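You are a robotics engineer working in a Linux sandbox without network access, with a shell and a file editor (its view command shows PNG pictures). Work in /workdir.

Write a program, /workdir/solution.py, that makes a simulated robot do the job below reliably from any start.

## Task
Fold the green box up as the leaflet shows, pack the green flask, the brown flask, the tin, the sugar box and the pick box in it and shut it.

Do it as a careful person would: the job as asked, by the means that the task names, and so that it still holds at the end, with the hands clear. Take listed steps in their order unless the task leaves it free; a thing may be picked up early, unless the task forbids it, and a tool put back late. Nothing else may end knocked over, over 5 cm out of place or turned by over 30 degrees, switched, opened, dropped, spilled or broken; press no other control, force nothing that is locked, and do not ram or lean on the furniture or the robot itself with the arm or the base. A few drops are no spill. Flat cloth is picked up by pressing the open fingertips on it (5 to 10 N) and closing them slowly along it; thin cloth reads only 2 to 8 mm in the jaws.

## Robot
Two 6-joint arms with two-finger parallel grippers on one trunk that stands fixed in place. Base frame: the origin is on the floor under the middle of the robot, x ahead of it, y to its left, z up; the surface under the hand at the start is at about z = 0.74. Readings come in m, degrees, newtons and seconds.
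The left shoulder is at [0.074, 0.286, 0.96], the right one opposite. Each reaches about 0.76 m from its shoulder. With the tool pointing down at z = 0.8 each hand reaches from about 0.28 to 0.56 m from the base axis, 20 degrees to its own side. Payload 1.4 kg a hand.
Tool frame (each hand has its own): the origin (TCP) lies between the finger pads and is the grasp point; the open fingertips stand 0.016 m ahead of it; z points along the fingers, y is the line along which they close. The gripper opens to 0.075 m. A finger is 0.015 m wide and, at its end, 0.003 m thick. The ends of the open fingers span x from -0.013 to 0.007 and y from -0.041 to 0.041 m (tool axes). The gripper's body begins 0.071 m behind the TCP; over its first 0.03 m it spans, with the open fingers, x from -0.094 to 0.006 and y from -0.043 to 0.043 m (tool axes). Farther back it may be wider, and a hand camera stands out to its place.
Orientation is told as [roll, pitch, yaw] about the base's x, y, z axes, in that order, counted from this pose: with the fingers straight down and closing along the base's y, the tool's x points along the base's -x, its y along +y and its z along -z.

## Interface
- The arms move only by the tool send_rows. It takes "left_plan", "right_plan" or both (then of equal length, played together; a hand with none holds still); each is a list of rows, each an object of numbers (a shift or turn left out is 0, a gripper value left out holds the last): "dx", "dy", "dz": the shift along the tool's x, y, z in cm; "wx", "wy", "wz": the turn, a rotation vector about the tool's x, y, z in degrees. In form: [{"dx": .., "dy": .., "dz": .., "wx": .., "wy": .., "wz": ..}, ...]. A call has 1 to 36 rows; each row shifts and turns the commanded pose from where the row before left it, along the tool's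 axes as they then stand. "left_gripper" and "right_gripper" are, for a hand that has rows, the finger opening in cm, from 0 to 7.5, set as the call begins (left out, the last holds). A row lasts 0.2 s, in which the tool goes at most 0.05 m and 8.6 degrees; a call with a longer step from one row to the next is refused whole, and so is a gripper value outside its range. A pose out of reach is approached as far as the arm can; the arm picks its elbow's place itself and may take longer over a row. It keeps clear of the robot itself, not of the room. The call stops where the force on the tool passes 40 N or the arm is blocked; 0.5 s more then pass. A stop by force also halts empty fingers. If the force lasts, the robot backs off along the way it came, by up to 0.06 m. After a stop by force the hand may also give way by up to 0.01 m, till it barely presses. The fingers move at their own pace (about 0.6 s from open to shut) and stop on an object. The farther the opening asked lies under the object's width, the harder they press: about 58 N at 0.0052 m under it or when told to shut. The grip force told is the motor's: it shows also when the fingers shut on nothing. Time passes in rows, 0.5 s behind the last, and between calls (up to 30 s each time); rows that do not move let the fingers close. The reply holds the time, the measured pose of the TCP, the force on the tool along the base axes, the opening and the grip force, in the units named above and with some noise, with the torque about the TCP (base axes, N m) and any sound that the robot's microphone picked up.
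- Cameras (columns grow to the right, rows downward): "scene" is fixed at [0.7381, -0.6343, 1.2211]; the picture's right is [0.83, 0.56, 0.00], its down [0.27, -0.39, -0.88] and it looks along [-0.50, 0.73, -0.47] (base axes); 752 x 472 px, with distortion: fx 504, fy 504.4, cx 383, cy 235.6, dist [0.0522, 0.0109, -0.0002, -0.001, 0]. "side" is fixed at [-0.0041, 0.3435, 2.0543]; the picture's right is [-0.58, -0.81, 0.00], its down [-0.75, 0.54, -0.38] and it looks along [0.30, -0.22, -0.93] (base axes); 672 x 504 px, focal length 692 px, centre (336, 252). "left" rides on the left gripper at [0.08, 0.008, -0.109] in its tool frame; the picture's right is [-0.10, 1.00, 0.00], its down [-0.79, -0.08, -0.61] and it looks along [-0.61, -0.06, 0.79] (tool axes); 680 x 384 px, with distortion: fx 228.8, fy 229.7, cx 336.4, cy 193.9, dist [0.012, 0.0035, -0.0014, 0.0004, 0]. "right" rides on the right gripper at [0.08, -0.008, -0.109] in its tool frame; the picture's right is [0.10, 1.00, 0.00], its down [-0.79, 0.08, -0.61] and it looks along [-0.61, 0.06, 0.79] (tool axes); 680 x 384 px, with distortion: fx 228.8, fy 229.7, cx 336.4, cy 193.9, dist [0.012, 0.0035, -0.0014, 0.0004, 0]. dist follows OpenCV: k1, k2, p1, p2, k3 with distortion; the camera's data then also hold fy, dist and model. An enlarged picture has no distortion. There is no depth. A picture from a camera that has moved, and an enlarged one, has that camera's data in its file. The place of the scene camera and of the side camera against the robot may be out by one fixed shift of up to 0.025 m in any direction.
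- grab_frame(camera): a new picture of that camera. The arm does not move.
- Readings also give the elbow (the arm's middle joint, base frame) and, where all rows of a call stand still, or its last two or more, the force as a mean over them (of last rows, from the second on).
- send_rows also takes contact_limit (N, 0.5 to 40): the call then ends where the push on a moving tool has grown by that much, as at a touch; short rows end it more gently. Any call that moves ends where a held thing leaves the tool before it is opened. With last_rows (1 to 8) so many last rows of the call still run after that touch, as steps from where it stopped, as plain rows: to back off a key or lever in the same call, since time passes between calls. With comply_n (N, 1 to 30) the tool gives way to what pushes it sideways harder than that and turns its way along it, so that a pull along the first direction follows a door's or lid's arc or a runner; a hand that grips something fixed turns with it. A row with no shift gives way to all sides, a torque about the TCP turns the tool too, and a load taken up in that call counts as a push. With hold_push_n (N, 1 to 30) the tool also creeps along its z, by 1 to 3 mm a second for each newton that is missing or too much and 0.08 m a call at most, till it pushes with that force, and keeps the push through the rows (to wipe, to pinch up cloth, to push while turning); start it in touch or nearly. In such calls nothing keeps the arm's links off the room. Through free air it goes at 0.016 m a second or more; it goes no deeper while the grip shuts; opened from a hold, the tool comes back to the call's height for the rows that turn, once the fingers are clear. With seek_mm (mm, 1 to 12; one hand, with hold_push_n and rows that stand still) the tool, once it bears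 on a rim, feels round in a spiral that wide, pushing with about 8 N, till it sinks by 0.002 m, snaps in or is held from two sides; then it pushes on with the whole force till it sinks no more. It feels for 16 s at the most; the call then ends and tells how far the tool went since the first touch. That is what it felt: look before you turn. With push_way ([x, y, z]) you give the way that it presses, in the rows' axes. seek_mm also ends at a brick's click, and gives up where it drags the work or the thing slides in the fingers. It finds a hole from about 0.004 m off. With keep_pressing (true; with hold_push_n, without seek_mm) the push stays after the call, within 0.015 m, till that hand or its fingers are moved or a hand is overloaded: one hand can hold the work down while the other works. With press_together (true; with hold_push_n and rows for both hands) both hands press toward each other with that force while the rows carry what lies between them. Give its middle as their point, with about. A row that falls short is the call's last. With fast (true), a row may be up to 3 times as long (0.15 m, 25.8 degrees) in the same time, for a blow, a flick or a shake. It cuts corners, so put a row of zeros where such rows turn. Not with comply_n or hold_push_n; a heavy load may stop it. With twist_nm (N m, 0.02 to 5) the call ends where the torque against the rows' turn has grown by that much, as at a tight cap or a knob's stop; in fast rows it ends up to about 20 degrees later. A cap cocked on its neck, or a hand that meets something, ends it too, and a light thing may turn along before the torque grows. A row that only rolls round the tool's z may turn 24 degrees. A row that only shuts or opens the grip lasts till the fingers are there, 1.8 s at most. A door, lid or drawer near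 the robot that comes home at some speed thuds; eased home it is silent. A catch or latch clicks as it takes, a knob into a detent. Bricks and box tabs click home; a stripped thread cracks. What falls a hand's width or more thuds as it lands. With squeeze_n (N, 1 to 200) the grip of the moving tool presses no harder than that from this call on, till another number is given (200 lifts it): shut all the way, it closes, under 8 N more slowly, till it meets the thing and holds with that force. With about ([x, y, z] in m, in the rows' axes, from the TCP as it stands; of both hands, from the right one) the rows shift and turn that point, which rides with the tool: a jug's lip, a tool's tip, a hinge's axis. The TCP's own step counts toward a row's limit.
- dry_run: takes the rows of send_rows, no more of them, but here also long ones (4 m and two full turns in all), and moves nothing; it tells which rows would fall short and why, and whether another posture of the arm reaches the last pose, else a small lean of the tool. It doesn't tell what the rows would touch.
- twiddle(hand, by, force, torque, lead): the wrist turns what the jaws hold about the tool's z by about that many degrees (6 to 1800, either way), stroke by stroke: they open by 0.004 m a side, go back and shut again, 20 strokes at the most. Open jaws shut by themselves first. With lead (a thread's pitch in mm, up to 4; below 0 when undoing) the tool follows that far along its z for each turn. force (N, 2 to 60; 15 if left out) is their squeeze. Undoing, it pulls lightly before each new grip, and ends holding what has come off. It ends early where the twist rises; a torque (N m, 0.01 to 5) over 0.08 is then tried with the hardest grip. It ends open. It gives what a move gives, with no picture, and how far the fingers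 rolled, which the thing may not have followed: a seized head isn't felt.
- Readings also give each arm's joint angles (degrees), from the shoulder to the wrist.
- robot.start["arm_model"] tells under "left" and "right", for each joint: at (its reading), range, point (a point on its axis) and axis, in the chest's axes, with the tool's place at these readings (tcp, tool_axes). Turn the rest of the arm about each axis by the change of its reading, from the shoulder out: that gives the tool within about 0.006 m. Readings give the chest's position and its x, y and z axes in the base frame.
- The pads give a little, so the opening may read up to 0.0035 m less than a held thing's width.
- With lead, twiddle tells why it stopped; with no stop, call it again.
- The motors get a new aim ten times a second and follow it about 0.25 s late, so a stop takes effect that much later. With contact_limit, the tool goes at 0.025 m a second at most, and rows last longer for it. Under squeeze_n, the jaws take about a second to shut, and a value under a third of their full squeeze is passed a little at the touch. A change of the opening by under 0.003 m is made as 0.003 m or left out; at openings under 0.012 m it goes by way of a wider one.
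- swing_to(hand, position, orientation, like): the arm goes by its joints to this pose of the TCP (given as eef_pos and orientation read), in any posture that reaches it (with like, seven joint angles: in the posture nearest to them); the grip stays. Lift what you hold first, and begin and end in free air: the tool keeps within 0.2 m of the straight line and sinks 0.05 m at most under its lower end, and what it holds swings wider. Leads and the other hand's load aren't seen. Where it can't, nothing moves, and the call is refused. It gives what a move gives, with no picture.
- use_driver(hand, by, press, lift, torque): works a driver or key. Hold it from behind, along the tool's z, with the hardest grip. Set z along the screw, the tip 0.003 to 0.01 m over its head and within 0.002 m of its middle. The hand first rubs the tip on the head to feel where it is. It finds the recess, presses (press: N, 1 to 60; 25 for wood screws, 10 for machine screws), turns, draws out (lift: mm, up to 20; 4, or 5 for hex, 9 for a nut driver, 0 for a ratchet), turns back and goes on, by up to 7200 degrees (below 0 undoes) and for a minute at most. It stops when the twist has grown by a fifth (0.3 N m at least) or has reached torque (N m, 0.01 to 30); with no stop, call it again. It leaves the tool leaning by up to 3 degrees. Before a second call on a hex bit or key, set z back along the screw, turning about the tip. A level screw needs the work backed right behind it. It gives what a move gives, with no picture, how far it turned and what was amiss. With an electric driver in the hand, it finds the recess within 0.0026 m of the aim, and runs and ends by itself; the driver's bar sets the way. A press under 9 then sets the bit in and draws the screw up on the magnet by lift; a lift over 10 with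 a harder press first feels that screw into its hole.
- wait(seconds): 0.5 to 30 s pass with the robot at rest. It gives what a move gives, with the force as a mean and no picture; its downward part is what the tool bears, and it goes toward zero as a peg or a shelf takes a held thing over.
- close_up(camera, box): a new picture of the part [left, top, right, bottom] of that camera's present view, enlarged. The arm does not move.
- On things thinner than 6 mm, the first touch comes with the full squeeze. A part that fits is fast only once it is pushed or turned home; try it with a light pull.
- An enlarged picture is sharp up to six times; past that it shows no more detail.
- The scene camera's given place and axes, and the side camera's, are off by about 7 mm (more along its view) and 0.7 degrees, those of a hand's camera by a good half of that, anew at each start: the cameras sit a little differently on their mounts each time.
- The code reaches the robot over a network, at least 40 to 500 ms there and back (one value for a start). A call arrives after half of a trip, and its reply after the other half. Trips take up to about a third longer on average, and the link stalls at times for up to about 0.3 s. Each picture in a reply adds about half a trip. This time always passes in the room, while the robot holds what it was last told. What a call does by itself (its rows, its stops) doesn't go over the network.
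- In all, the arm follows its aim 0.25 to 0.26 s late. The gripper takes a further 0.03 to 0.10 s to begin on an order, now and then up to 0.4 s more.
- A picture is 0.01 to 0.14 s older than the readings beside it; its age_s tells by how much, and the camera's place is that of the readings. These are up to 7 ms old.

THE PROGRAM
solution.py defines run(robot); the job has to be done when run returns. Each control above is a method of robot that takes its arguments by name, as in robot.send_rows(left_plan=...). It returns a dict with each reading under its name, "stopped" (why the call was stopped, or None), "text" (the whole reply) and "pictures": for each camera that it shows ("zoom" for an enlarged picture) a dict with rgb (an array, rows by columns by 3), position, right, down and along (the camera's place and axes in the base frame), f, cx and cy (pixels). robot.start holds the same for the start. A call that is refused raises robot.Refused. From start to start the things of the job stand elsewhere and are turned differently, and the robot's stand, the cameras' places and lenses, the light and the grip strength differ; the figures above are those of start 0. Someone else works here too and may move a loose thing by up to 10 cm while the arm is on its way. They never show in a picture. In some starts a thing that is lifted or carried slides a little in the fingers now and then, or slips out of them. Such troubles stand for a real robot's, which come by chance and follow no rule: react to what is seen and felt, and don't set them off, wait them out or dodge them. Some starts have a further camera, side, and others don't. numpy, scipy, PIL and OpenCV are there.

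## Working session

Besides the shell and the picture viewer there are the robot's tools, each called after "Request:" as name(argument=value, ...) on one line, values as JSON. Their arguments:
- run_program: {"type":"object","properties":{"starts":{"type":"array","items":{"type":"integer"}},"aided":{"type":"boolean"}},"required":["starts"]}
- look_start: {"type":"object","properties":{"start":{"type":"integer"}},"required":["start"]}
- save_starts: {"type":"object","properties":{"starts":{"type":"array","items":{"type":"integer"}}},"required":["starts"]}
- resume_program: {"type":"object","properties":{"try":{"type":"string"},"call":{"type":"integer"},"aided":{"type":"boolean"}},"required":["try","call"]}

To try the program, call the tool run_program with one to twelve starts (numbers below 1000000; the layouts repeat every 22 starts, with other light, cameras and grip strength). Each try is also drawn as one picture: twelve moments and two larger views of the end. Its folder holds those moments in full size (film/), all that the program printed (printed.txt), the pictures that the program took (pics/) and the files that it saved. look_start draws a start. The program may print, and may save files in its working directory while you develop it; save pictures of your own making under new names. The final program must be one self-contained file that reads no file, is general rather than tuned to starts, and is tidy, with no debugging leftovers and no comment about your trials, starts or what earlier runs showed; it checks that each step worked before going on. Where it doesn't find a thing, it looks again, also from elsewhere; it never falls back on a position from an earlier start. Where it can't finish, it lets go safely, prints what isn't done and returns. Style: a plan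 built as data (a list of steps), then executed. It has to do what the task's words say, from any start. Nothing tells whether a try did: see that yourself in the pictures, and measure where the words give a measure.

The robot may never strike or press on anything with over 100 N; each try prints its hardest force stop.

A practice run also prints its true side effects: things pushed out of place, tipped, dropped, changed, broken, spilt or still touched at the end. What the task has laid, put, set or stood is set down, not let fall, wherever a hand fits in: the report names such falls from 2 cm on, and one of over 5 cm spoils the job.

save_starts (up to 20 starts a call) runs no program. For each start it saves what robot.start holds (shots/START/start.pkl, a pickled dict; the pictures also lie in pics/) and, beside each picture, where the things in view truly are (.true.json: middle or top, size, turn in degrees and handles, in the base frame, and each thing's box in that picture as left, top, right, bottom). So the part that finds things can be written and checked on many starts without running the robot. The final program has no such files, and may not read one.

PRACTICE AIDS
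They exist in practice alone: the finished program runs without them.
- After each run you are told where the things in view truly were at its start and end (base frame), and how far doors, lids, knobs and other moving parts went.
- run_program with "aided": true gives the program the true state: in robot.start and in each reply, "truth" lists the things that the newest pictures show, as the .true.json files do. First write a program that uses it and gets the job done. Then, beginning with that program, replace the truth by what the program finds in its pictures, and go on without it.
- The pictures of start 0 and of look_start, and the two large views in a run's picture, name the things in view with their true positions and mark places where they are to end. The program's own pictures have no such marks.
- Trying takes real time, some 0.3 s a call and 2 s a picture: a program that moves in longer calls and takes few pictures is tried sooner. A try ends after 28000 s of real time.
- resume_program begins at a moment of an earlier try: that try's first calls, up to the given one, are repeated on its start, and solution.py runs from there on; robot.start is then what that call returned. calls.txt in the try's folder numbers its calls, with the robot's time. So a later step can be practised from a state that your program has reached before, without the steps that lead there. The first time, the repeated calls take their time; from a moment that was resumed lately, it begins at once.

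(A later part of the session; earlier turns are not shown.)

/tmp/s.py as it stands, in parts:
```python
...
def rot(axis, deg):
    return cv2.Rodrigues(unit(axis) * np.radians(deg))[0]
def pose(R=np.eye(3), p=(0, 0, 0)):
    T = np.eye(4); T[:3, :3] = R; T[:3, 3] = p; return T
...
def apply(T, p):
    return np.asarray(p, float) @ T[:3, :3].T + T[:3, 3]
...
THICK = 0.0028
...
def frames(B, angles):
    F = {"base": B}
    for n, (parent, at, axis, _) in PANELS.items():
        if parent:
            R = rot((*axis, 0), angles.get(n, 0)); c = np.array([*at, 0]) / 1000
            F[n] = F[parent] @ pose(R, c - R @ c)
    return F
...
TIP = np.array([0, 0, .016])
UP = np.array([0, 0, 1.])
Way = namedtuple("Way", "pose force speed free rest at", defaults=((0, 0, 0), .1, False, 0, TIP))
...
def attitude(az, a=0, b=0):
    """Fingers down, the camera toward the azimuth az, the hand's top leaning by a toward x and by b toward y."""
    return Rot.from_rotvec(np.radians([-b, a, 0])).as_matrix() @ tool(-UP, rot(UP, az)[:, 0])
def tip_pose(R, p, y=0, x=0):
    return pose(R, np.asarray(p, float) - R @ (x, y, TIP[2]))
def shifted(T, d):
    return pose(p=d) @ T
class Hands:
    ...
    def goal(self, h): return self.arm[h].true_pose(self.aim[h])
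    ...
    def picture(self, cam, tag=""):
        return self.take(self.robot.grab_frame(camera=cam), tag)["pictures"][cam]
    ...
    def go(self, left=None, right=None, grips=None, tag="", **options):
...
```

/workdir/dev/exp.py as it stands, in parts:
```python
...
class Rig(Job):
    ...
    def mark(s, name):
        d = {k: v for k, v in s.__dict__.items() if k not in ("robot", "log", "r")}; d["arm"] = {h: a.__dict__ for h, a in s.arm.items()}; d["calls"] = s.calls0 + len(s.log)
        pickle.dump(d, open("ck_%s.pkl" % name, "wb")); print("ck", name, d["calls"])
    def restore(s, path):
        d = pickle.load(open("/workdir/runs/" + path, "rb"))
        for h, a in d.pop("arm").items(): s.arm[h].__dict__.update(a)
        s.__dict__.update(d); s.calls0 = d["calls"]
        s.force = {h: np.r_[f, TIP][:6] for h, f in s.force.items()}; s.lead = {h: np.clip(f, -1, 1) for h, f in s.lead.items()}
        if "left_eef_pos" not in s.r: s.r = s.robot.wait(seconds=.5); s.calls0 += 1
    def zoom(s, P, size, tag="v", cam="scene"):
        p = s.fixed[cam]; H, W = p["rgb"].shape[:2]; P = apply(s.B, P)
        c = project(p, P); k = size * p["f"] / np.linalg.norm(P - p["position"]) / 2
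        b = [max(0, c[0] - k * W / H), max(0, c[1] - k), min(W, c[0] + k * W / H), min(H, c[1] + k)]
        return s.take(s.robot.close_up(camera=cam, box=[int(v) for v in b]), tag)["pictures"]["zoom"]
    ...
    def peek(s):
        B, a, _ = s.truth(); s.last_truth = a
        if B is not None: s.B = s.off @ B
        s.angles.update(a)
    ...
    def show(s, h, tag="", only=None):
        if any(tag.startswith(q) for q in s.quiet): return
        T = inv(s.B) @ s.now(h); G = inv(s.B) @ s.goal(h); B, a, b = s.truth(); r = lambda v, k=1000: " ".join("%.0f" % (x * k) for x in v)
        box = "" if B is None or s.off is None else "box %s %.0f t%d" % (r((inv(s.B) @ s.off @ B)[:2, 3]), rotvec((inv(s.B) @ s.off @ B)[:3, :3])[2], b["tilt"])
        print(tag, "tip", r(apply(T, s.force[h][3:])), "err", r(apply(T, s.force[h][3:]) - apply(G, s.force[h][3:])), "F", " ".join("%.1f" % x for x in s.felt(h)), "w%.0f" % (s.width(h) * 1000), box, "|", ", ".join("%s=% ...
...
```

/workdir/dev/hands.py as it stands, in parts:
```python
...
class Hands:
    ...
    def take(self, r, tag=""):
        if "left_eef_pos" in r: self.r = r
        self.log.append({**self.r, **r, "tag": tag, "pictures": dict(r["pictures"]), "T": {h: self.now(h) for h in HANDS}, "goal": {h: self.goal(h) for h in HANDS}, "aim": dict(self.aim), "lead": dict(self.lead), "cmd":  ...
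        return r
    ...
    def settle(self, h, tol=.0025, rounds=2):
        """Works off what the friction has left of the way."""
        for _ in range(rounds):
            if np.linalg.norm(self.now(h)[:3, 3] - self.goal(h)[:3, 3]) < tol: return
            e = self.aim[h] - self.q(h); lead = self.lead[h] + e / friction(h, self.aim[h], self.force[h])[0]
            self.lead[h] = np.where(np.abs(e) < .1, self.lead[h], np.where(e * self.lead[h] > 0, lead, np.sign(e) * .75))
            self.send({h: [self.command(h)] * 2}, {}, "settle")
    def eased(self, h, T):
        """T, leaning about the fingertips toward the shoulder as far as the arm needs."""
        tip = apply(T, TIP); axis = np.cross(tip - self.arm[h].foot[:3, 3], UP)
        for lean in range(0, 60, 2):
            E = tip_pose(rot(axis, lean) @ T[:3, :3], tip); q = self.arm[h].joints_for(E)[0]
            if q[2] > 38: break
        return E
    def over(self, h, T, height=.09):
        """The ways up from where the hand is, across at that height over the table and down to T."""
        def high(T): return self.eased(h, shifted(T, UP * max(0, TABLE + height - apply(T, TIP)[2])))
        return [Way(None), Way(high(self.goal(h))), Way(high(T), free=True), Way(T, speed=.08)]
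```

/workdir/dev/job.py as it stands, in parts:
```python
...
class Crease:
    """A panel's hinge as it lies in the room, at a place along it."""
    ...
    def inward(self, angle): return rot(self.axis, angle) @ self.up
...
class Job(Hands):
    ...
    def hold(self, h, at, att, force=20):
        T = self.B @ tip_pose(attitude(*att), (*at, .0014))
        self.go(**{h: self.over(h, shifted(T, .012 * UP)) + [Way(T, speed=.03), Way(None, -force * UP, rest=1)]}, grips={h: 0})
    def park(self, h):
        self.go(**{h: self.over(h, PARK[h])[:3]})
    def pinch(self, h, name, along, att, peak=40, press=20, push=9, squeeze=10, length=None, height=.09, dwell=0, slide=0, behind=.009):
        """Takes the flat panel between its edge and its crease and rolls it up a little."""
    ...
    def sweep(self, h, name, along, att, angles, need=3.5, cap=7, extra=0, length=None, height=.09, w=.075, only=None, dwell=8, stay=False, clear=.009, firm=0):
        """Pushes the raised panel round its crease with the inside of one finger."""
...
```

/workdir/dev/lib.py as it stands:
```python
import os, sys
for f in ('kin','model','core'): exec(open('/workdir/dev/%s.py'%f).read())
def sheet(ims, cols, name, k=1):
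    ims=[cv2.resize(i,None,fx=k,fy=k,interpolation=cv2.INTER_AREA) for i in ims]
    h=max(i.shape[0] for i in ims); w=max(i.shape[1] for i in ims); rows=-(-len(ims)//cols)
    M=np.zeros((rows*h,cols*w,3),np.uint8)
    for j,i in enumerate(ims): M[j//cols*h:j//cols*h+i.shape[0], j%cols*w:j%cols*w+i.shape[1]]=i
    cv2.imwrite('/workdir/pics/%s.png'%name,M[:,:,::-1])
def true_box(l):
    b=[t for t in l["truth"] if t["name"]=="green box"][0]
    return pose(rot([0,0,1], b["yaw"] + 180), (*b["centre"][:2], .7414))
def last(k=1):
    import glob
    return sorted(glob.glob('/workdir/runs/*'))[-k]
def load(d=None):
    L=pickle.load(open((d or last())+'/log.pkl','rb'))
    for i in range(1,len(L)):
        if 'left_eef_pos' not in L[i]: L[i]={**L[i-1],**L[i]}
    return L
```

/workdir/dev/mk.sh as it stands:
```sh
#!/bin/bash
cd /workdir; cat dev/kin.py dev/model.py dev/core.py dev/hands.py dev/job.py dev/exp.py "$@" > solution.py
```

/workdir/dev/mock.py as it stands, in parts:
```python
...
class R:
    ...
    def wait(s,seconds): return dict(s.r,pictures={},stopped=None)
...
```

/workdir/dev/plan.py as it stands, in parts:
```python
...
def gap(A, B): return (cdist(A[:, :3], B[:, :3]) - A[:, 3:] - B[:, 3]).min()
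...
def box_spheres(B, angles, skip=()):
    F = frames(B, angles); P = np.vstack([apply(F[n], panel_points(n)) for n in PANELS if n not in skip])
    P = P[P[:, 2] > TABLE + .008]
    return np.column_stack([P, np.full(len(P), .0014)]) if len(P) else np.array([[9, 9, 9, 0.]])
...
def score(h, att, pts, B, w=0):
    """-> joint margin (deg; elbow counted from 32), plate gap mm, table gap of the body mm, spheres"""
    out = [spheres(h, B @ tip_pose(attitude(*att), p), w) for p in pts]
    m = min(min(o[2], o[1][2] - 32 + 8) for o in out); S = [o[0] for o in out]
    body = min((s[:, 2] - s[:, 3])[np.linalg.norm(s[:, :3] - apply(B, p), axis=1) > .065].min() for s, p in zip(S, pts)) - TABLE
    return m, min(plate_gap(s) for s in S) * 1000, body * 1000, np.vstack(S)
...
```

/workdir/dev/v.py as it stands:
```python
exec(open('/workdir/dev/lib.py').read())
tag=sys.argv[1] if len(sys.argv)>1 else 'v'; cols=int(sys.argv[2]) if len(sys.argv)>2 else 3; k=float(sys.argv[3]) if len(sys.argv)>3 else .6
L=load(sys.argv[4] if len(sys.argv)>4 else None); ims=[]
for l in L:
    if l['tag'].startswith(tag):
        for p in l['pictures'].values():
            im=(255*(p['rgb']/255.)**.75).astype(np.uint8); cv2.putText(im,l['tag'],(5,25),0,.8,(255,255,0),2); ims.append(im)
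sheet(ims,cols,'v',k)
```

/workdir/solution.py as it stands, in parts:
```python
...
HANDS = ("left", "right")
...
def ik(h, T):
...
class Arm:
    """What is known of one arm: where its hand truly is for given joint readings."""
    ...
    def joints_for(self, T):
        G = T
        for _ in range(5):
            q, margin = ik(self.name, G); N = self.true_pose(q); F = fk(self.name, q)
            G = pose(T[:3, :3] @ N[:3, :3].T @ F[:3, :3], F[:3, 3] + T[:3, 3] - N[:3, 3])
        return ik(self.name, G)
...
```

```bash
cd /workdir && cat > dev/e5.py <<'E'
@guarded
def run(g):
    g.restore("036_start0/ck_squeezed.pkl"); h = "left"
    N = ["front", "top", "inner", "far", "far front ear", "near", "near front ear"]
    R = g.B[:3, :3] @ attitude(180); u = g.B[:3, 0]
    def at(w, z, down=0, roll=0): return Way(tip_pose(rot(u, -roll) @ R, apply(g.B, (-.02, .0832, z)), w / 2), -UP * down, .04, at=(0, -w / 2, TIP[2]))
    g.go(at(.027, .03, 3), grips={h: .027}, squeeze_n=200); g.show(h, "27", N)
    g.go(at(.027, .003, 4)); g.show(h, "deep", N)
    g.go(at(.02, .003, 0), grips={h: .02}); g.show(h, "20", N)
    g.go(at(.009, .003), grips={h: 0}, squeeze_n=15); g.go(Way(None, rest=2)); g.show(h, "sq15", N); g.mark("sq15")
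    g.go(at(.009, .003, roll=8)); g.show(h, "roll8", N)
    g.go(Way(None, rest=3), grips={h: 0}, squeeze_n=30); g.show(h, "sq30", N)
    g.go(at(.009, .003)); g.show(h, "roll0", N); print(g.r["text"][-300:]); g.mark("sq30"); g.zoom((0, .05, .03), .2)
    g.go([Way(None), Way(shifted(g.goal("left"), .08 * UP))], grips={"left": .03}, squeeze_n=200); g.show("left", "open"); g.park("left"); g.park("right"); g.picture("side"); g.show("left"); g.mark("tray"); g.zoom((0, .0, .03), .3); g.picture("left", "v")
E
dev/mk.sh dev/e5.py; python3 dev/mock.py runs/036_start0
```

```text
mock calls 11 rows 53 cpu 0 | last: ['ck tray 165']
```

Request:
resume_program(try="036_start0", call=152, aided=true)

```text
start 0: the program ran to its end; ended at 377 s after 16 calls; force stops 0; side effects: none; picture: runs/053_start0/film.png
truly, at the start (base frame, m): green box middle [0.371, 0.251, 0.741], turned -179.0 degrees; green flask middle [0.387, -0.256, 0.758], turned -86.0 degrees; green box inside top [0.371, 0.249, 0.743], turned -179.0 degrees; brown flask middle [0.311, -0.262, 0.758], turned -86.0 degrees; tin middle [0.519, -0.201, 0.757], turned -86.0 degrees; sugar box middle [0.526, -0.291, 0.758], turned -86.0 degrees; pick box middle [0.456, -0.251, 0.757], turned -86.0 degrees; green box right lid wing middle [0.251, 0.035, 0.741], turned to 0.0 degrees (shut 90.0, open 0.0); green box lid middle [0.373, 0.04, 0.741], turned to 0.0 degrees (shut 90.0, open 0.0); green box right back ear middle [0.239, 0.142, 0.741], turned to 0.0 degrees (shut 90.0, open 0.0); green box back wall middle [0.372, 0.143, 0.741], turned to -0.0 degrees (shut 90.0, open 0.0); green box lid flap middle [0.374, -0.059, 0.741], turned to 0.0 degrees (shut 90.0, open 0.0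); kit goods board middle [0.418, -0.254, 0.744], turned -86.0 degrees; green box right side middle [0.238, 0.25, 0.741], turned to 0.0 degrees (shut 90.0, open 0.0); green box left lid wing middle [0.496, 0.038, 0.741], turned to 0.0 degrees (shut 90.0, open 0.0); green box left back ear middle [0.505, 0.145, 0.741], turned to 0.0 degrees (shut 90.0, open 0.0)
truly, at the end (base frame, m): green box middle [0.407, 0.364, 0.742], turned -180.0 degrees; green flask middle [0.387, -0.256, 0.758], turned -86.0 degrees; green box inside top [0.407, 0.362, 0.743], turned -180.0 degrees; brown flask middle [0.311, -0.262, 0.758], turned -86.0 degrees; tin middle [0.519, -0.201, 0.757], turned -86.0 degrees; sugar box middle [0.526, -0.291, 0.758], turned -86.0 degrees; pick box middle [0.456, -0.251, 0.757], turned -86.0 degrees; green box right front ear middle [0.329, 0.441, 0.769], turned to 89.6 degrees (shut 90.0, open 0.0); green box wall top middle [0.407, 0.442, 0.795], turned to 80.7 degrees (shut 90.0, open 0.0); green box right side middle [0.3, 0.363, 0.768], turned to 88.7 degrees (shut 90.0, open 0.0); green box inner wall middle [0.407, 0.438, 0.77], turned to 98.4 degrees (shut 90.0, open 0.0); green box front wall middle [0.407, 0.445, 0.768], turned to 89.5 degrees (shut 90.0, open 0.0); kit goods board middle [0.418, -0.254, 0.744], turned -86.0 degrees; green box right back ear middle [0.33, 0.279, 0.769], turned to 79.5 degrees (shut 90.0, open 0.0); green box left side middle [0.515, 0.364, 0.768], turned to 88.7 degrees (shut 90.0, open 0.0); green box back wall middle [0.408, 0.255, 0.742], turned to -0.0 degrees (shut 90.0, open 0.0)
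truly, parts that move: green box right lid wing turns from 90 (shut) to 0 (open) degrees: 0 at the start, 0 to 0.1 on the way, 0.1 at the end; green box lid turns from 90 (shut) to 0 (open) degrees: 0 at the start, 0 to 1.5 on the way, 0 at the end; green box right back ear turns from 90 (shut) to 0 (open) degrees: 0 at the start, 0 to 79.5 on the way, 79.5 at the end; green box back wall turns from 90 (shut) to 0 (open) degrees: -0 at the start, -0.1 to -0 on the way, -0 at the end; green box lid flap turns from 90 (shut) to 0 (open) degrees: 0 at the start, 0 to 0.1 on the way, 0.1 at the end; green box right side turns from 90 (shut) to 0 (open) degrees: 0 at the start, 0 to 90.4 on the way, 88.7 at the end; green box left lid wing turns from 90 (shut) to 0 (open) degrees: 0 at the start, 0 to 0.1 on the way, 0.1 at the end; green box left back ear turns from 90 (shut) to 0 (open) degrees: 0 at the start, 0 to 0 on the way, 0 at the end
27 tip -21 58 29 err -1 2 -1 F 0.1 -0.1 -3.1 w27 box 0 1 0 t0 | far=90, front=88, inner=50, near=90, top=97
deep tip -20 57 3 err -0 1 0 F 0.0 -0.2 -3.2 w27 box 0 1 0 t0 | far=90, front=89, inner=64, near=90, top=96
20 tip -19 67 3 err 1 4 0 F 0.1 -0.5 -1.2 w20 box 2 -0 -1 t0 | far=88, front=89, inner=104, near=88, top=71
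sq15 tip -21 79 3 err -1 0 0 F 0.1 -0.1 -1.3 w13 box 2 -0 -1 t0 | far=88, front=90, inner=105, near=88, top=70
ck sq15 158
roll8 tip -21 73 5 err -1 -1 0 F 0.3 -0.0 0.5 w14 box 2 -0 -1 t0 | far=88, front=90, inner=105, near=88, top=70
sq30 tip -21 78 4 err -1 -1 0 F 0.2 -0.1 -0.2 w13 box 2 -0 -1 t0 | far=88, front=90, inner=106, near=88, top=70
roll0 tip -19 75 4 err 1 1 1 F -0.1 -0.1 -0.2 w9 box 2 -0 -1 t0 | far=88, front=90, inner=109, near=88, top=71
ipper_force: 44.6
right_joint angles: [45.3, 57.7, 0.0, 72.1, 32.8, 83.1, 43.4]
right_elbow: [0.2311, -0.127, 1.101]
left joints allow a turn about the tool's z of: [90.0, -150.0]
chest position: [-0.0003, -0.0001, 0.9601]
chest axes: [[1.0, 0.0, 0.0002], [0.0, 1.0, 0.0001], [-0.0002, -0.0001, 1.0]]
ck sq30 161
open tip -15 81 82 err 5 2 -1 F -0.5 -0.3 0.3 w30 box 2 -0 -1 t0 | far front ear=90, front=90, inner=98, near=89, near front ear=90, top=81 heard: click, click
 tip -101 97 179 err -1 -1 0 F -0.0 -0.2 0.1 w30 box 1 -0 -1 t0 | far=89, far front ear=90, front=90, inner=98, near=89, near back ear=80, near front ear=90, top=81
ck tray 166
```

```bash
cd /workdir
python3 dev/v.py v 2 0.8; cat dev/plan.py dev/p1.py
```

```text
"""Offline: clearance model of the arms, to choose attitudes."""
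exec(open('/workdir/dev/lib.py').read())
from scipy.spatial.distance import cdist
import itertools, functools
@functools.lru_cache(None)
def hand_spheres(h, w):
    S = []; w = w * 1000
    for s in (-1, 1):
        for z in (1.5, 10, 20, 30, 41, 52, 66):
            t = np.interp(z, (0, 30, 52, 62), (3, 12, 18, 26)); x0 = np.interp(z, (0, 41, 56, 62), (-7, -48, -72, -94)); r = min(t / 2, 7)
            for x in np.linspace(6 - r, x0 + r, int((6 - x0) / 12) + 2):
                for y in {r, t - r}: S.append((x, s * (w / 2 + y), 16 - z, r))
        S += [(x, s * (w / 2 + 20), -62, 10) for x in (-4, -20, -36)]
    S += [(x, y, -80, 10) for x in np.linspace(-4, -84, 5) for y in (-33, -11, 11, 33)] + [(-84, 0, -100, 14)]
    S += [(-44, 0, z, 29) for z in (-105, -130, -155, -180)] + [(80, 8 if h == "left" else -8, -109, 16), (55, 0, -112, 7), (35, 0, -112, 7), (15, 0, -112, 7)]
    return np.array(S) / 1000
def spheres(h, T, w=0):
    q, m = ik(h, T); S = hand_spheres(h, w); _, P, A = fk(h, q, True)
    out = np.cross(A[3], P[4] - P[3]); out /= np.linalg.norm(out); out *= np.sign(out @ (P[3] - P[2]) + 1e-9) if 0 else 1
    a5 = A[4] * (1 if h == "left" else -1)
    arm = [(*(P[4] + a5 * .063), .038), (*(P[4] * .4 + P[3] * .6 + a5 * .045), .035)] + [(*(P[3] * t + P[2] * (1 - t)), .04) for t in np.linspace(0, 1, 6)] + [(*(P[1] * t + P[2] * (1 - t)), .04) for t in np.linspace(.2, 1, 5)]
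    return np.vstack([np.column_stack([apply(T, S[:, :3]), S[:, 3]]), arm]), q, m
def gap(A, B): return (cdist(A[:, :3], B[:, :3]) - A[:, 3:] - B[:, 3]).min()
def plate_gap(S):
    S = S[:-5]; d = np.maximum(np.abs(S[:, :3] - [0, 0, .89]) - [.15, .45, .03], 0)
    return (np.linalg.norm(d, axis=1) - S[:, 3]).min()
@functools.lru_cache(None)
def panel_points(n):
    o = OUTLINE[n]; g = np.array([(u, v, 0) for u in np.arange(o[:, 0].min(), o[:, 0].max(), .012) for v in np.arange(o[:, 1].min(), o[:, 1].max(), .012)])
    return np.vstack([g[inside(o, g)], S_POINT[S_PANEL == list(PANELS).index(n)]])
def box_spheres(B, angles, skip=()):
    F = frames(B, angles); P = np.vstack([apply(F[n], panel_points(n)) for n in PANELS if n not in skip])
    P = P[P[:, 2] > TABLE + .008]
    return np.column_stack([P, np.full(len(P), .0014)]) if len(P) else np.array([[9, 9, 9, 0.]])
def attitude(az, a=0, b=0):
    return Rot.from_rotvec(np.radians([-b, a, 0])).as_matrix() @ tool((0, 0, -1), (np.cos(np.radians(az)), np.sin(np.radians(az)), 0))
def tip_pose(R, p, y=0, x=0): return pose(R, np.asarray(p, float) - R @ (x, y, .016))
def score(h, att, pts, B, w=0):
    """-> joint margin (deg; elbow counted from 32), plate gap mm, table gap of the body mm, spheres"""
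    out = [spheres(h, B @ tip_pose(attitude(*att), p), w) for p in pts]
    m = min(min(o[2], o[1][2] - 32 + 8) for o in out); S = [o[0] for o in out]
    body = min((s[:, 2] - s[:, 3])[np.linalg.norm(s[:, :3] - apply(B, p), axis=1) > .065].min() for s, p in zip(S, pts)) - TABLE
    return m, min(plate_gap(s) for s in S) * 1000, body * 1000, np.vstack(S)
BS = [pose(p=(x, .36, .7414)) for x in (.37, .43)]
def search(h, pts, azs, As, Bs, w=0, need=6):
    res = []
    for att in itertools.product(azs, As, Bs):
        r = []
        for B in BS:
            r.append(score(h, att, pts, B, w))
            if r[-1][0] < need or r[-1][1] < 22 or r[-1][2] < 15: break
        else: res.append((att, min(x[0] for x in r), min(x[1] for x in r), [x[3] for x in r]))
    return res
def pair(pushers, holders, n=4):
    out = []
    for p in pushers:
        for at, k in holders:
            g = min(gap(a, b) for a, b in zip(p[3], k[3])) * 1000
            out.append((min(g, 55) + .5 * min(p[1], 20) + .5 * min(k[1], 20) - .35 * np.hypot(*p[0][1:]) - .2 * np.hypot(*k[0][1:]), p[0], round(p[1]), round(p[2]), at, k[0], round(k[1]), round(g)))
    for o in sorted(out, reverse=True)[:n]: print("  push", o[1], "margin", o[2], "plate", o[3], "| hold", o[4], o[5], "margin", o[6], "gap", o[7])
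exec(open('/workdir/dev/plan.py').read())
exec(open('/workdir/dev/hands.py').read().replace("def attitude","def _a").replace("def tip_pose","def _t")); exec(open('/workdir/dev/job.py').read())
for name in ("far front ear","near front ear","far back ear","near back ear"):
    side=name.split()[0]; s=1 if side=="far" else -1
    for x in (.385,.40,.42):
        B=pose(p=(x,.36,.7414)); c=Crease(frames(B,{side:86}),name,s*.1354); down=-np.sign(c.axis[2])*c.axis
        o=[spheres("left",tip_pose(tool(down,s*c.out(a)),c.at+c.out(a)*(.037+s*.009)-down*z),.004) for a,z in ((0,.06),(0,0),(45,0),(90,0),(140,0),(80,.05))]
        S=np.vstack([k[0] for k in o])
        best=[]
        for at in ((0,-.26),(-.05,-.26),(.05,-.26),(-.06,-.31),(0,-.31)):
            for att in ((180,0,0),(180,-10,-15),(210,-7,-14),(330,0,0),(270,0,0),(90,0,-10),(130,0,-15),(180,-15,-25)):
                r=score("right",att,[(*at,.0014)],B)
                if r[0]>5 and r[1]>20: best.append((round(gap(S,r[3])*1000),at,att))
        print(name,x,"margin",[round(k[2]) for k in o],"q3",round(min(k[1][2] for k in o)),"plate",round(plate_gap(S[np.argsort(S[:,0])[::-1]][::-1].tolist() and S)*1000),sorted(best)[::-1][:2])
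```

View /workdir/pics/v.png

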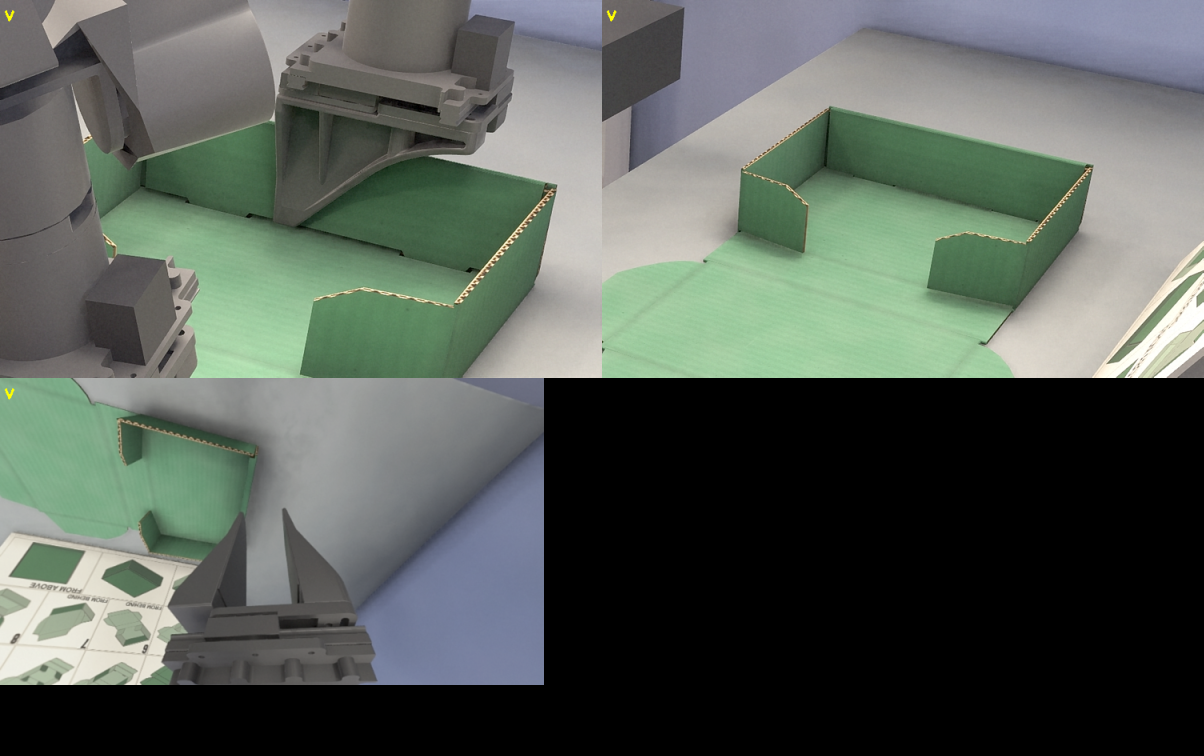

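```bash
cd /workdir && cat > dev/p2.py <<'E'
exec(open('/workdir/dev/plan.py').read())
B=pose(p=(.41,.36,.7414)); TRAY={"far":89,"near":89,"front":90,"top":81,"inner":98,**{s+e:80 for s in("far ","near ") for e in("front ear","back ear")}}
def path(h,att,pts,w):
    r=score(h,att,pts,B,w); return r
def holders(h,ats,atts,S):
    out=[]
    for at in ats:
        for att in atts:
            r=score(h,att,[(*at,.0014)],B)
            if r[0]>5 and r[1]>20: out.append((round(gap(S,r[3])*1000),round(gap(r[3],box_spheres(B,TRAY))*1000),at,att,round(r[0])))
    return sorted(out,key=lambda o:-min(o[0],70)-min(o[1],20)+.4*np.hypot(*o[3][1:]))[:4]
def work(h,att,name,along):
    s={"far wing":1,"near wing":-1}.get(name)
    if s: pts=[(s*u,along,z) for u,z in((.125,.0014),(.11,.01),(.065,.03),(.035,.014),(.08,.08))]
    else: pts=[(along,v,z) for v,z in((-.31,.0014),(-.295,.01),(-.25,.03),(-.23,.025),(-.27,.08))]
    r=score(h,att,pts,B,.075); print(h,name,att,along,"margin %.0f plate %.0f"%r[:2],"tray gap %.0f"%(1000*gap(r[3],box_spheres(B,TRAY)))); return r[3]
atts=[(az,a,b) for az in(130,180,225,270,330) for a,b in((0,0),(-10,-15),(-15,-25),(0,-15))]
for att in((270,0,0),(90,0,0),(270,-12,0)):
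    S=work("left",att,"far wing",-.215); print(holders("right",[(-.07,-.27),(-.07,-.31),(-.07,-.2),(-.04,-.31)],atts,S))
attl=[(az,a,b) for az in(90,130,180,225,270) for a,b in((0,0),(0,15),(-10,10))]
S=work("right",(270,0,0),"near wing",-.225); print(holders("left",[(.0,-.04),(.03,0),(.0,.03),(.07,-.16),(0.05,-.05)],attl,S))
S=work("right",(180,0,0),"flap",-.02); print(holders("left",[(.0,-.04),(.03,0),(.0,.03),(.07,-.16),(0.05,-.05)],attl,S))
for att in((270,0,0),(90,0,0)):
    S=work("left",att,"near wing",-.21); print(holders("right",[(.07,-.27),(.07,-.31),(.04,-.31)],atts,S))
E
python3 dev/p2.py
```

```text
left far wing (270, 0, 0) -0.215 margin 12 plate 188 tray gap 37
[(86, 199, (-0.07, -0.31), (330, -15, -25), 25), (67, 216, (-0.07, -0.31), (130, -15, -25), 23), (67, 193, (-0.04, -0.31), (330, -15, -25), 21), (62, 185, (-0.07, -0.31), (330, -10, -15), 25)]
left far wing (90, 0, 0) -0.215 margin 20 plate 164 tray gap 81
[(48, 199, (-0.07, -0.31), (330, -15, -25), 25), (39, 185, (-0.07, -0.31), (330, -10, -15), 25), (43, 216, (-0.07, -0.31), (130, -15, -25), 23), (39, 160, (-0.07, -0.27), (330, -15, -25), 28)]
left far wing (270, -12, 0) -0.215 margin 11 plate 193 tray gap 33
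[(69, 199, (-0.07, -0.31), (330, -15, -25), 25), (52, 185, (-0.07, -0.31), (330, -10, -15), 25), (55, 216, (-0.07, -0.31), (130, -15, -25), 23), (41, 187, (-0.07, -0.31), (330, 0, -15), 22)]
right near wing (270, 0, 0) -0.225 margin -39 plate 34 tray gap 47
[(68, 28, (0.0, 0.03), (130, 0, 0), 52), (96, 17, (0.0, 0.03), (180, 0, 0), 49), (77, 27, (0.0, 0.03), (90, -10, 10), 15), (87, 22, (0.0, 0.03), (90, 0, 15), 12)]
right flap (180, 0, 0) -0.02 margin -37 plate 78 tray gap 88
[(71, 27, (0.0, -0.04), (225, 0, 0), 52), (95, 37, (0.0, 0.03), (90, 0, 0), 21), (98, 28, (0.0, 0.03), (130, 0, 0), 52), (150, 17, (0.0, 0.03), (180, 0, 0), 49)]
left near wing (270, 0, 0) -0.21 margin 3 plate 77 tray gap 33
[(63, 170, (0.07, -0.31), (225, -10, -15), 22), (64, 187, (0.07, -0.31), (225, -15, -25), 49), (59, 218, (0.07, -0.31), (180, -15, -25), 51), (50, 165, (0.04, -0.31), (225, 0, -15), 10)]
left near wing (90, 0, 0) -0.21 margin 42 plate 77 tray gap 73
[(24, 211, (0.07, -0.31), (180, -10, -15), 29), (24, 218, (0.07, -0.31), (180, -15, -25), 51), (10, 211, (0.04, -0.31), (180, 0, -15), 17), (13, 187, (0.07, -0.31), (225, -15, -25), 49)]
```

```bash
cd /workdir && python3 - <<'E'
s=open('dev/p2.py').read().split("atts=[(az")[0]
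s+='''
attl=[(az,a,b) for az in(130,180,225) for a,b in((0,0),(0,15))]
for att in((270,0,-15),(270,0,-20),(270,-5,-15)):
    S=work("right",att,"near wing",-.235); print(holders("left",[(.0,-.04),(.03,-.04),(.0,.0),(.07,-.16),(0.05,-.11)],attl,S))
for att in((180,-10,0),(180,-15,-10),(180,-10,-20)):
    S=work("right",att,"flap",-.03); print(holders("left",[(.0,-.04),(.03,-.04),(.0,.0),(.07,-.16),(0.05,-.11)],attl,S))
for att in((180,-10,0),(180,0,0),(180,-15,0)):
    print(att,score("right",att,[(-.03,v,z) for v,z in((-.312,.0014),(-.312,.06))],B,.06)[:2])
'''
open('dev/p2.py','w').write(s)
E
python3 dev/p2.py
```

```text
right near wing (270, 0, -15) -0.235 margin 23 plate 74 tray gap 82
[(102, 17, (0.0, 0.0), (180, 0, 0), 50), (72, 16, (0.0, -0.04), (180, 0, 0), 50), (66, 18, (0.0, 0.0), (130, 0, 0), 52), (95, 36, (0.0, 0.0), (130, 0, 15), 48)]
right near wing (270, 0, -20) -0.235 margin 36 plate 74 tray gap 91
[(74, 18, (0.0, 0.0), (130, 0, 0), 52), (119, 17, (0.0, 0.0), (180, 0, 0), 50), (86, 16, (0.0, -0.04), (180, 0, 0), 50), (65, 27, (0.0, -0.04), (225, 0, 0), 52)]
right near wing (270, -5, -15) -0.235 margin 33 plate 70 tray gap 85
[(104, 17, (0.0, 0.0), (180, 0, 0), 50), (73, 16, (0.0, -0.04), (180, 0, 0), 50), (68, 18, (0.0, 0.0), (130, 0, 0), 52), (95, 36, (0.0, 0.0), (130, 0, 15), 48)]
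right flap (180, -10, 0) -0.03 margin -10 plate 71 tray gap 89
[(71, 18, (0.0, 0.0), (130, 0, 0), 52), (111, 17, (0.0, 0.0), (180, 0, 0), 50), (73, 16, (0.0, -0.04), (180, 0, 0), 50), (100, 36, (0.0, 0.0), (130, 0, 15), 48)]
right flap (180, -15, -10) -0.03 margin 39 plate 105 tray gap 99
[(72, 27, (0.0, -0.04), (225, 0, 0), 52), (87, 18, (0.0, 0.0), (130, 0, 0), 52), (137, 17, (0.0, 0.0), (180, 0, 0), 50), (98, 16, (0.0, -0.04), (180, 0, 0), 50)]
right flap (180, -10, -20) -0.03 margin 48 plate 114 tray gap 102
[(88, 27, (0.0, -0.04), (225, 0, 0), 52), (101, 18, (0.0, 0.0), (130, 0, 0), 52), (151, 17, (0.0, 0.0), (180, 0, 0), 50), (112, 16, (0.0, -0.04), (180, 0, 0), 50)]
(180, -10, 0) (np.float64(32.825857166151415), np.float64(113.50935755065704))
(180, 0, 0) (np.float64(17.868714460272543), np.float64(134.0))
(180, -15, 0) (np.float64(39.349565236779114), np.float64(104.37355325905943))
```

```bash
cd /workdir && cat >> dev/job.py <<'E'
    def flap_way(self, h, R, along, back, lid, flap, r, radial, normal, gap=0, w=0, speed=.06):
        """The fingertip on the flap's outside, r from its crease, pushing along the lid and across it."""
        F = frames(self.B, {"back": back, "lid": lid}); c = Crease(F, "flap", along); y = np.sign(R[:, 1] @ -self.B[:3, 1]) * w / 2
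        p = c.at + c.out(flap) * r - c.inward(flap) * (THICK / 2 + gap)
        return Way(self.eased(h, tip_pose(R, p, y), y), -c.flat * radial + c.up * normal, speed, at=(0, y, TIP[2]))
    def raise_back(self, h, along=-.05):
        R = self.B[:3, :3] @ attitude(180, -5, -32); flap = self.angles["flap"]; N = ["back", "lid", "flap", "near back ear", "far back ear"]
        def at(back, radial=3, normal=1.2, gap=0, give=6): return self.flap_way(h, R, along, back, 4 * normal * (back > 5), flap + give, .013, radial, normal, gap, .075)
        self.go(**{h: self.over(h, at(0, 0, 0, .02, 0).pose)}, grips={h: .075}); self.settle(h)
        self.go(**{h: [at(0, 0, 0, .004, 0), at(0, 3, 0)]}); self.show(h, "touch", N)
        for part in ((5, 10, 20), (30, 40, 50), (60, 70, 80, 91)):
            self.go(**{h: [at(a) for a in part]}); self.show(h, "up %d" % part[-1], N)
        self.take(self.robot.wait(seconds=6)); self.show(h, "dwelt", N)
        self.go(**{h: [at(a, 2, .5) for a in (80, 70, 60)] + [at(50, 0, 0, .01), at(40, 0, 0, .04)]}); self.show(h, "free", N)
E
python3 - <<'E'
s=open('/workdir/dev/hands.py').read()
s=s.replace('''    def eased(self, h, T):
        """T, leaning about the fingertips toward the shoulder as far as the arm needs."""
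        tip = apply(T, TIP); axis = np.cross(tip - self.arm[h].foot[:3, 3], UP)
        for lean in range(0, 60, 2):
            E = tip_pose(rot(axis, lean) @ T[:3, :3], tip); q''','''    def eased(self, h, T, y=0):
        """T, leaning about the fingertips toward the shoulder as far as the arm needs."""
        tip = apply(T, (0, y, TIP[2])); axis = np.cross(tip - self.arm[h].foot[:3, 3], UP)
        for lean in range(0, 60, 2):
            E = tip_pose(rot(axis, lean) @ T[:3, :3], tip, y); q''')
open('/workdir/dev/hands.py','w').write(s)
E
cat > dev/e5.py <<'E'
@guarded
def run(g):
    g.restore("053_start0/ck_tray.pkl"); g.quiet = ("hover", "press", "off", "slid", "held", "sweep 100")
    g.picture("side"); g.peek()
    g.hold("right", (-.07, -.31), (330, -10, -15))
    g.pinch("left", "far wing", -.215, (270, 0, 0)); g.picture("side"); g.peek(); g.angles["far wing"] = max(g.angles["far wing"], 10)
    g.sweep("left", "far wing", -.215, (270, 0, 0), (100, 152), height=.03, need=5); g.park("right")
    g.hold("left", (0, .0), (180, 0, 5)); g.picture("scene"); g.peek(); g.mark("wing1")
    g.pinch("right", "near wing", -.235, (270, 0, -15)); g.picture("right"); g.peek(); g.angles["near wing"] = max(g.angles["near wing"], 10)
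    g.sweep("right", "near wing", -.235, (270, 0, -15), (100, 152), height=.03, need=5); g.picture("scene"); g.peek(); g.mark("wing2")
    g.pinch("right", "flap", -.02, (180, -10, 0)); g.picture("right"); g.peek(); g.angles["flap"] = max(g.angles["flap"], 10)
    g.sweep("right", "flap", -.02, (180, -15, -10), (100, 120), height=.03, need=5); g.picture("scene"); g.peek(); g.mark("flap")
    g.raise_back("right"); g.park("right"); g.picture("scene"); g.peek(); g.show("right"); g.mark("back"); g.zoom((0, -.08, .08), .4)
E
dev/mk.sh dev/e5.py; python3 dev/mock.py runs/053_start0
```

```text
mock calls 22 rows 249 cpu 1 | last: ["FAILED Trouble('the right hand does not reach so far [ 53.  86.  14.  85.  58. -38.]') [('run', 601), ('pinch', 481), ('go', 366)]"]
```

```bash
cd /workdir && python3 - <<'E'
exec(open('solution.py').read())
d=pickle.load(open('runs/053_start0/ck_tray.pkl','rb')); print(d['B'][:3,3])
for h in HANDS:
    a=Arm(h); a.__dict__.update(d['arm'][h]); print(h,np.round(a.x,1),len(a.seen))
B=d['B']
for att in((270,0,-15),(270,0,-20),(270,0,-25),(270,-5,-20)):
  for p in((-.125,-.235,.013),(-.125,-.235,.09),(-.035,-.235,.014)):
    T=B@tip_pose(attitude(*att),p); print(att,p,np.round(a.joints_for(T)[0]),np.round(ik('right',T)[0]))
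E
sed -n 601p solution.py | cut -c1-100
```

```text
[0.4013 0.3531 0.7414]
left [ 0.3 -1.  -0.2  1.8  1.   5.2  2.6 -7.3 -2.1 -0.  -0.3  2.6  0.7  5.4 -0.1  0.2 -0.4] 7
right [-0.  -1.  -0.3 -0.4  1.2  2.5 -9.  -9.7  1.5  0.1 -0.   4.2  1.6  0.8  0.1  0.   0.1] 4
(270, 0, -15) (-0.125, -0.235, 0.013) [ 61.  54.  74.  39.  81. -31.] [ 62.  51.  80.  36.  83. -28.]
(270, 0, -15) (-0.125, -0.235, 0.09) [ 62.  48.  67.  52.  81. -31.] [ 62.  44.  73.  50.  83. -28.]
(270, 0, -15) (-0.035, -0.235, 0.014) [ 53.  68.  45.  55.  80. -39.] [ 53.  63.  55.  50.  81. -37.]
(270, 0, -20) (-0.125, -0.235, 0.013) [ 61.  50.  82.  31.  79. -31.] [ 61.  47.  87.  28.  80. -28.]
(270, 0, -20) (-0.125, -0.235, 0.09) [ 61.  43.  76.  44.  79. -31.] [ 61.  40.  81.  42.  80. -28.]
(270, 0, -20) (-0.035, -0.235, 0.014) [ 52.  63.  57.  45.  76. -40.] [ 52.  59.  65.  41.  78. -37.]
(270, 0, -25) (-0.125, -0.235, 0.013) [ 60.  47.  89.  22.  76. -31.] [ 60.  44.  94.  20.  78. -28.]
(270, 0, -25) (-0.125, -0.235, 0.09) [ 60.  39.  84.  36.  76. -31.] [ 60.  36.  89.  34.  78. -28.]
(270, 0, -25) (-0.035, -0.235, 0.014) [ 51.  58.  66.  36.  73. -40.] [ 51.  55.  73.  32.  74. -37.]
(270, -5, -20) (-0.125, -0.235, 0.013) [ 62.  48.  86.  26.  84. -30.] [ 63.  45.  91.  23.  85. -27.]
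(270, -5, -20) (-0.125, -0.235, 0.09) [ 62.  41.  80.  39.  84. -30.] [ 63.  38.  85.  37.  85. -27.]
(270, -5, -20) (-0.035, -0.235, 0.014) [ 53.  59.  65.  37.  81. -39.] [ 54.  55.  72.  34.  82. -36.]
    g.pinch("right", "near wing", -.235, (270, 0, -15)); g.picture("right"); g.peek(); g.angles["nea
```

```bash
cd /workdir && sed -n 479,482p solution.py | cut -c1-200; python3 - <<'E'
exec(open('solution.py').read())
d=pickle.load(open('runs/053_start0/ck_tray.pkl','rb')); print(d['angles'])
E
```

```text
        self.go(**{h: [Way(at(-3, wide, behind), speed=.025), Way(None, -8 * UP, at=bear(.3, wide)), Way(None, down, at=bear(.3, wide))]}); self.show(h, "press", [name])
        self.go(**{h: Way(at(-3.5, w, behind), down, rest=6, at=bear(.45, w))}, grips={h: w - .009}, squeeze_n=squeeze); self.show(h, "close %.0f" % self.r[h + "_gripper_force"], [name])
        self.go(**{h: [Way(at(r, w, behind), down, at=bear(1, w)) for r in np.linspace(-3, peak, 8)]}, grips={h: L - .009}); self.show(h, "roll %.0f" % self.r[h + "_gripper_force"], [name, "top"])
        if dwell: self.take(self.robot.wait(seconds=dwell)); self.show(h, "held %.0f" % self.r[h + "_gripper_force"], [name])
{'back': -0.0, 'front': 19.0, 'far': 80.3, 'near': 82.4, 'top': 72.7, 'far back ear': 79.3, 'far front ear': 78.7, 'near back ear': 79.5, 'inner': 3.1, 'near front ear': 80.5, 'lid': 0.0, 'near wing': 0.1, 'flap': 0.1, 'far wing': 0.1}
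```

```bash
cd /workdir && cat > dev/e5.py <<'E'
@guarded
def run(g):
    g.restore("053_start0/ck_tray.pkl"); g.quiet = ("hover", "press", "off", "slid", "held", "sweep 100")
    def look(cam, *names):
        keep = dict(g.angles); g.picture(cam); g.peek()
        for n in names: g.angles[n] = max(g.angles[n], 10)
    look("side"); g.hold("right", (-.07, -.31), (330, -10, -15))
    g.pinch("left", "far wing", -.215, (270, 0, 0)); look("left", "far wing")
    g.sweep("left", "far wing", -.215, (270, 0, 0), (100, 152), height=.03, need=5); g.park("right"); look("scene"); g.mark("wing1")
    g.pinch("left", "near wing", -.225, (90, 0, 0)); look("scene", "near wing")
    g.pinch("left", "flap", -.02, (180, 0, 0)); look("scene", "near wing", "flap")
    g.hold("left", (0, .0), (180, 0, 5)); look("scene", "near wing", "flap"); g.mark("pinched")
    g.sweep("right", "near wing", -.235, (270, 0, -20), (100, 152), height=.08, need=5); look("scene", "flap"); g.mark("wing2")
    g.sweep("right", "flap", -.02, (180, -15, -10), (100, 120), height=.08, need=5); look("scene"); g.mark("flap")
    g.raise_back("right"); g.park("right"); look("scene"); g.show("right"); g.mark("back"); g.zoom((0, -.08, .08), .4)
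E
dev/mk.sh dev/e5.py; python3 dev/mock.py runs/053_start0
```

```text
mock calls 53 rows 542 cpu 3 | last: ['ck back 232']
```

Request:
resume_program(try="053_start0", call=166, aided=true)

```text
start 0: the program ran to its end; ended at 549 s after 60 calls; force stops 0; side effects: kit box is still touched; picture: runs/054_start0/film.png
truly, at the start (base frame, m): green box middle [0.371, 0.251, 0.741], turned -179.0 degrees; green flask middle [0.387, -0.256, 0.758], turned -86.0 degrees; green box inside top [0.371, 0.249, 0.743], turned -179.0 degrees; brown flask middle [0.311, -0.262, 0.758], turned -86.0 degrees; tin middle [0.519, -0.201, 0.757], turned -86.0 degrees; sugar box middle [0.526, -0.291, 0.758], turned -86.0 degrees; pick box middle [0.456, -0.251, 0.757], turned -86.0 degrees; green box right lid wing middle [0.251, 0.035, 0.741], turned to 0.0 degrees (shut 90.0, open 0.0); green box lid middle [0.373, 0.04, 0.741], turned to 0.0 degrees (shut 90.0, open 0.0); green box right back ear middle [0.239, 0.142, 0.741], turned to 0.0 degrees (shut 90.0, open 0.0); green box back wall middle [0.372, 0.143, 0.741], turned to -0.0 degrees (shut 90.0, open 0.0); green box lid flap middle [0.374, -0.059, 0.741], turned to 0.0 degrees (shut 90.0, open 0.0); kit goods board middle [0.418, -0.254, 0.744], turned -86.0 degrees; green box right side middle [0.238, 0.25, 0.741], turned to 0.0 degrees (shut 90.0, open 0.0); green box left lid wing middle [0.496, 0.038, 0.741], turned to 0.0 degrees (shut 90.0, open 0.0); green box left back ear middle [0.505, 0.145, 0.741], turned to 0.0 degrees (shut 90.0, open 0.0)
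truly, at the end (base frame, m): green box middle [0.408, 0.387, 0.741], turned -177.0 degrees; green flask middle [0.387, -0.256, 0.758], turned -86.0 degrees; green box inside top [0.408, 0.386, 0.743], turned -177.0 degrees; brown flask middle [0.311, -0.262, 0.758], turned -86.0 degrees; tin middle [0.519, -0.201, 0.757], turned -86.0 degrees; sugar box middle [0.526, -0.291, 0.758], turned -86.0 degrees; pick box middle [0.456, -0.251, 0.757], turned -86.0 degrees; green box inner wall middle [0.404, 0.462, 0.77], turned to 98.3 degrees (shut 90.0, open 0.0); green box front wall middle [0.404, 0.469, 0.768], turned to 89.5 degrees (shut 90.0, open 0.0); green box wall top middle [0.404, 0.466, 0.795], turned to 80.8 degrees (shut 90.0, open 0.0); green box right side middle [0.301, 0.382, 0.768], turned to 88.7 degrees (shut 90.0, open 0.0); green box left side middle [0.515, 0.393, 0.768], turned to 88.7 degrees (shut 90.0, open 0.0); green box right front ear middle [0.326, 0.462, 0.769], turned to 89.6 degrees (shut 90.0, open 0.0); green box back wall middle [0.413, 0.279, 0.741], turned to 0.0 degrees (shut 90.0, open 0.0); green box right back ear middle [0.334, 0.3, 0.769], turned to 79.3 degrees (shut 90.0, open 0.0); green box left back ear middle [0.49, 0.308, 0.769], turned to 78.9 degrees (shut 90.0, open 0.0)
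truly, parts that move: green box right lid wing turns from 90 (shut) to 0 (open) degrees: 0 at the start, 0 to 0.1 on the way, 0 at the end; green box lid turns from 90 (shut) to 0 (open) degrees: 0 at the start, -0.1 to 1.5 on the way, -0 at the end; green box right back ear turns from 90 (shut) to 0 (open) degrees: 0 at the start, 0 to 79.5 on the way, 79.3 at the end; green box back wall turns from 90 (shut) to 0 (open) degrees: -0 at the start, -0.1 to -0 on the way, 0 at the end; green box lid flap turns from 90 (shut) to 0 (open) degrees: 0 at the start, 0 to 131.8 on the way, 77.9 at the end; green box right side turns from 90 (shut) to 0 (open) degrees: 0 at the start, 0 to 90.4 on the way, 88.7 at the end; green box left lid wing turns from 90 (shut) to 0 (open) degrees: 0 at the start, 0 to 138.9 on the way, 81.9 at the end; green box left back ear turns from 90 (shut) to 0 (open) degrees: 0 at the start, 0 to 79.2 on the way, 78.9 at the end
close 10 tip 101 -217 -6 err -7 -2 -6 F -8.4 0.4 -19.5 w57 box 1 0 0 t0 | far wing=0
roll 8 tip 83 -218 -7 err -10 -3 -9 F -9.8 1.4 -17.3 w47 box -3 0 1 t0 | far wing=51
sweep 152 tip 77 -216 21 err 4 -1 4 F -2.0 -0.2 -5.8 w75 box -5 2 1 t0 | far wing=138
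dwelt tip 77 -216 20 err 3 -1 4 F -2.2 -0.1 -5.0 w75 box -5 2 1 t0 | far wing=139
free tip 82 -216 76 err 1 -1 3 F -0.3 0.3 0.1 w75 box -5 2 1 t0 | far wing=82
ck wing1 184
close 5 tip -108 -223 1 err 0 2 0 F 8.8 0.1 -20.0 w50 box -2 -1 0 t0 | near wing=0
roll 0 tip -74 -223 -6 err 18 2 -7 F 7.6 -1.3 -19.7 w35 box 12 -0 1 t0 | near wing=0
close 6 tip -23 -289 -3 err -3 4 -3 F -0.3 8.8 -18.7 w49 box -0 -3 0 t0 | flap=0
roll 0 tip -23 -259 -8 err -3 19 -10 F -0.8 4.4 -19.8 w33 box -4 16 0 t0 | flap=11
ck pinched 199
sweep 152 tip -71 -237 13 err 2 -2 -4 F 0.1 0.5 -0.5 w75 box -0 0 0 t0 | near wing=0
dwelt tip -70 -237 13 err 4 -2 -3 F 0.0 0.9 -2.0 w75 box -0 0 0 t0 | near wing=0
free tip -77 -233 77 err 4 2 5 F 0.1 0.8 -3.0 w75 box -0 0 0 t0 | near wing=0
ck wing2 207
sweep 120 tip -18 -262 31 err 2 10 3 F -0.6 5.2 -4.1 w75 box -0 0 0 t0 | flap=130
dwelt tip -18 -261 31 err 2 11 2 F -0.5 5.2 -4.4 w75 box -0 0 0 t0 | flap=132
free tip -18 -265 83 err 3 2 4 F 0.3 0.7 -2.4 w75 box -0 0 0 t0 | flap=78
ck flap 215
touch tip -47 -288 16 err 3 2 3 F -0.5 2.8 0.2 w75 box -0 0 0 t0 | back=0, flap=86, lid=0
up 20 tip -46 -250 106 err 4 18 11 F -0.5 -0.2 2.0 w75 box -0 0 0 t0 | back=0, far back ear=79, flap=78, near back ear=79
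up 50 tip -50 -182 176 err 0 13 1 F -0.4 -0.0 -0.7 w75 box -0 0 0 t0 | back=0, far back ear=79, lid=-0, near back ear=79
up 91 tip -57 -61 175 err -7 -9 -32 F 0.1 0.5 -0.3 w75 box -0 0 0 t0 | back=0, far back ear=79, lid=-0, near back ear=79
dwelt tip -56 -58 177 err -6 -6 -30 F -0.1 -0.4 -0.2 w75 box -0 0 0 t0 | back=0, far back ear=79, lid=-0, near back ear=79
free tip -48 -268 165 err 2 -2 -1 F -0.4 0.1 -0.5 w75 box -0 0 0 t0 | back=0, far back ear=79, flap=78, near back ear=79
 tip -103 -670 210 err 2 2 2 F -0.1 -0.4 -1.4 w75 box -0 0 0 t0 | far=89, far back ear=79, inner=98, near=89, near back ear=79, near front ear=90, top=81
ck back 225
```

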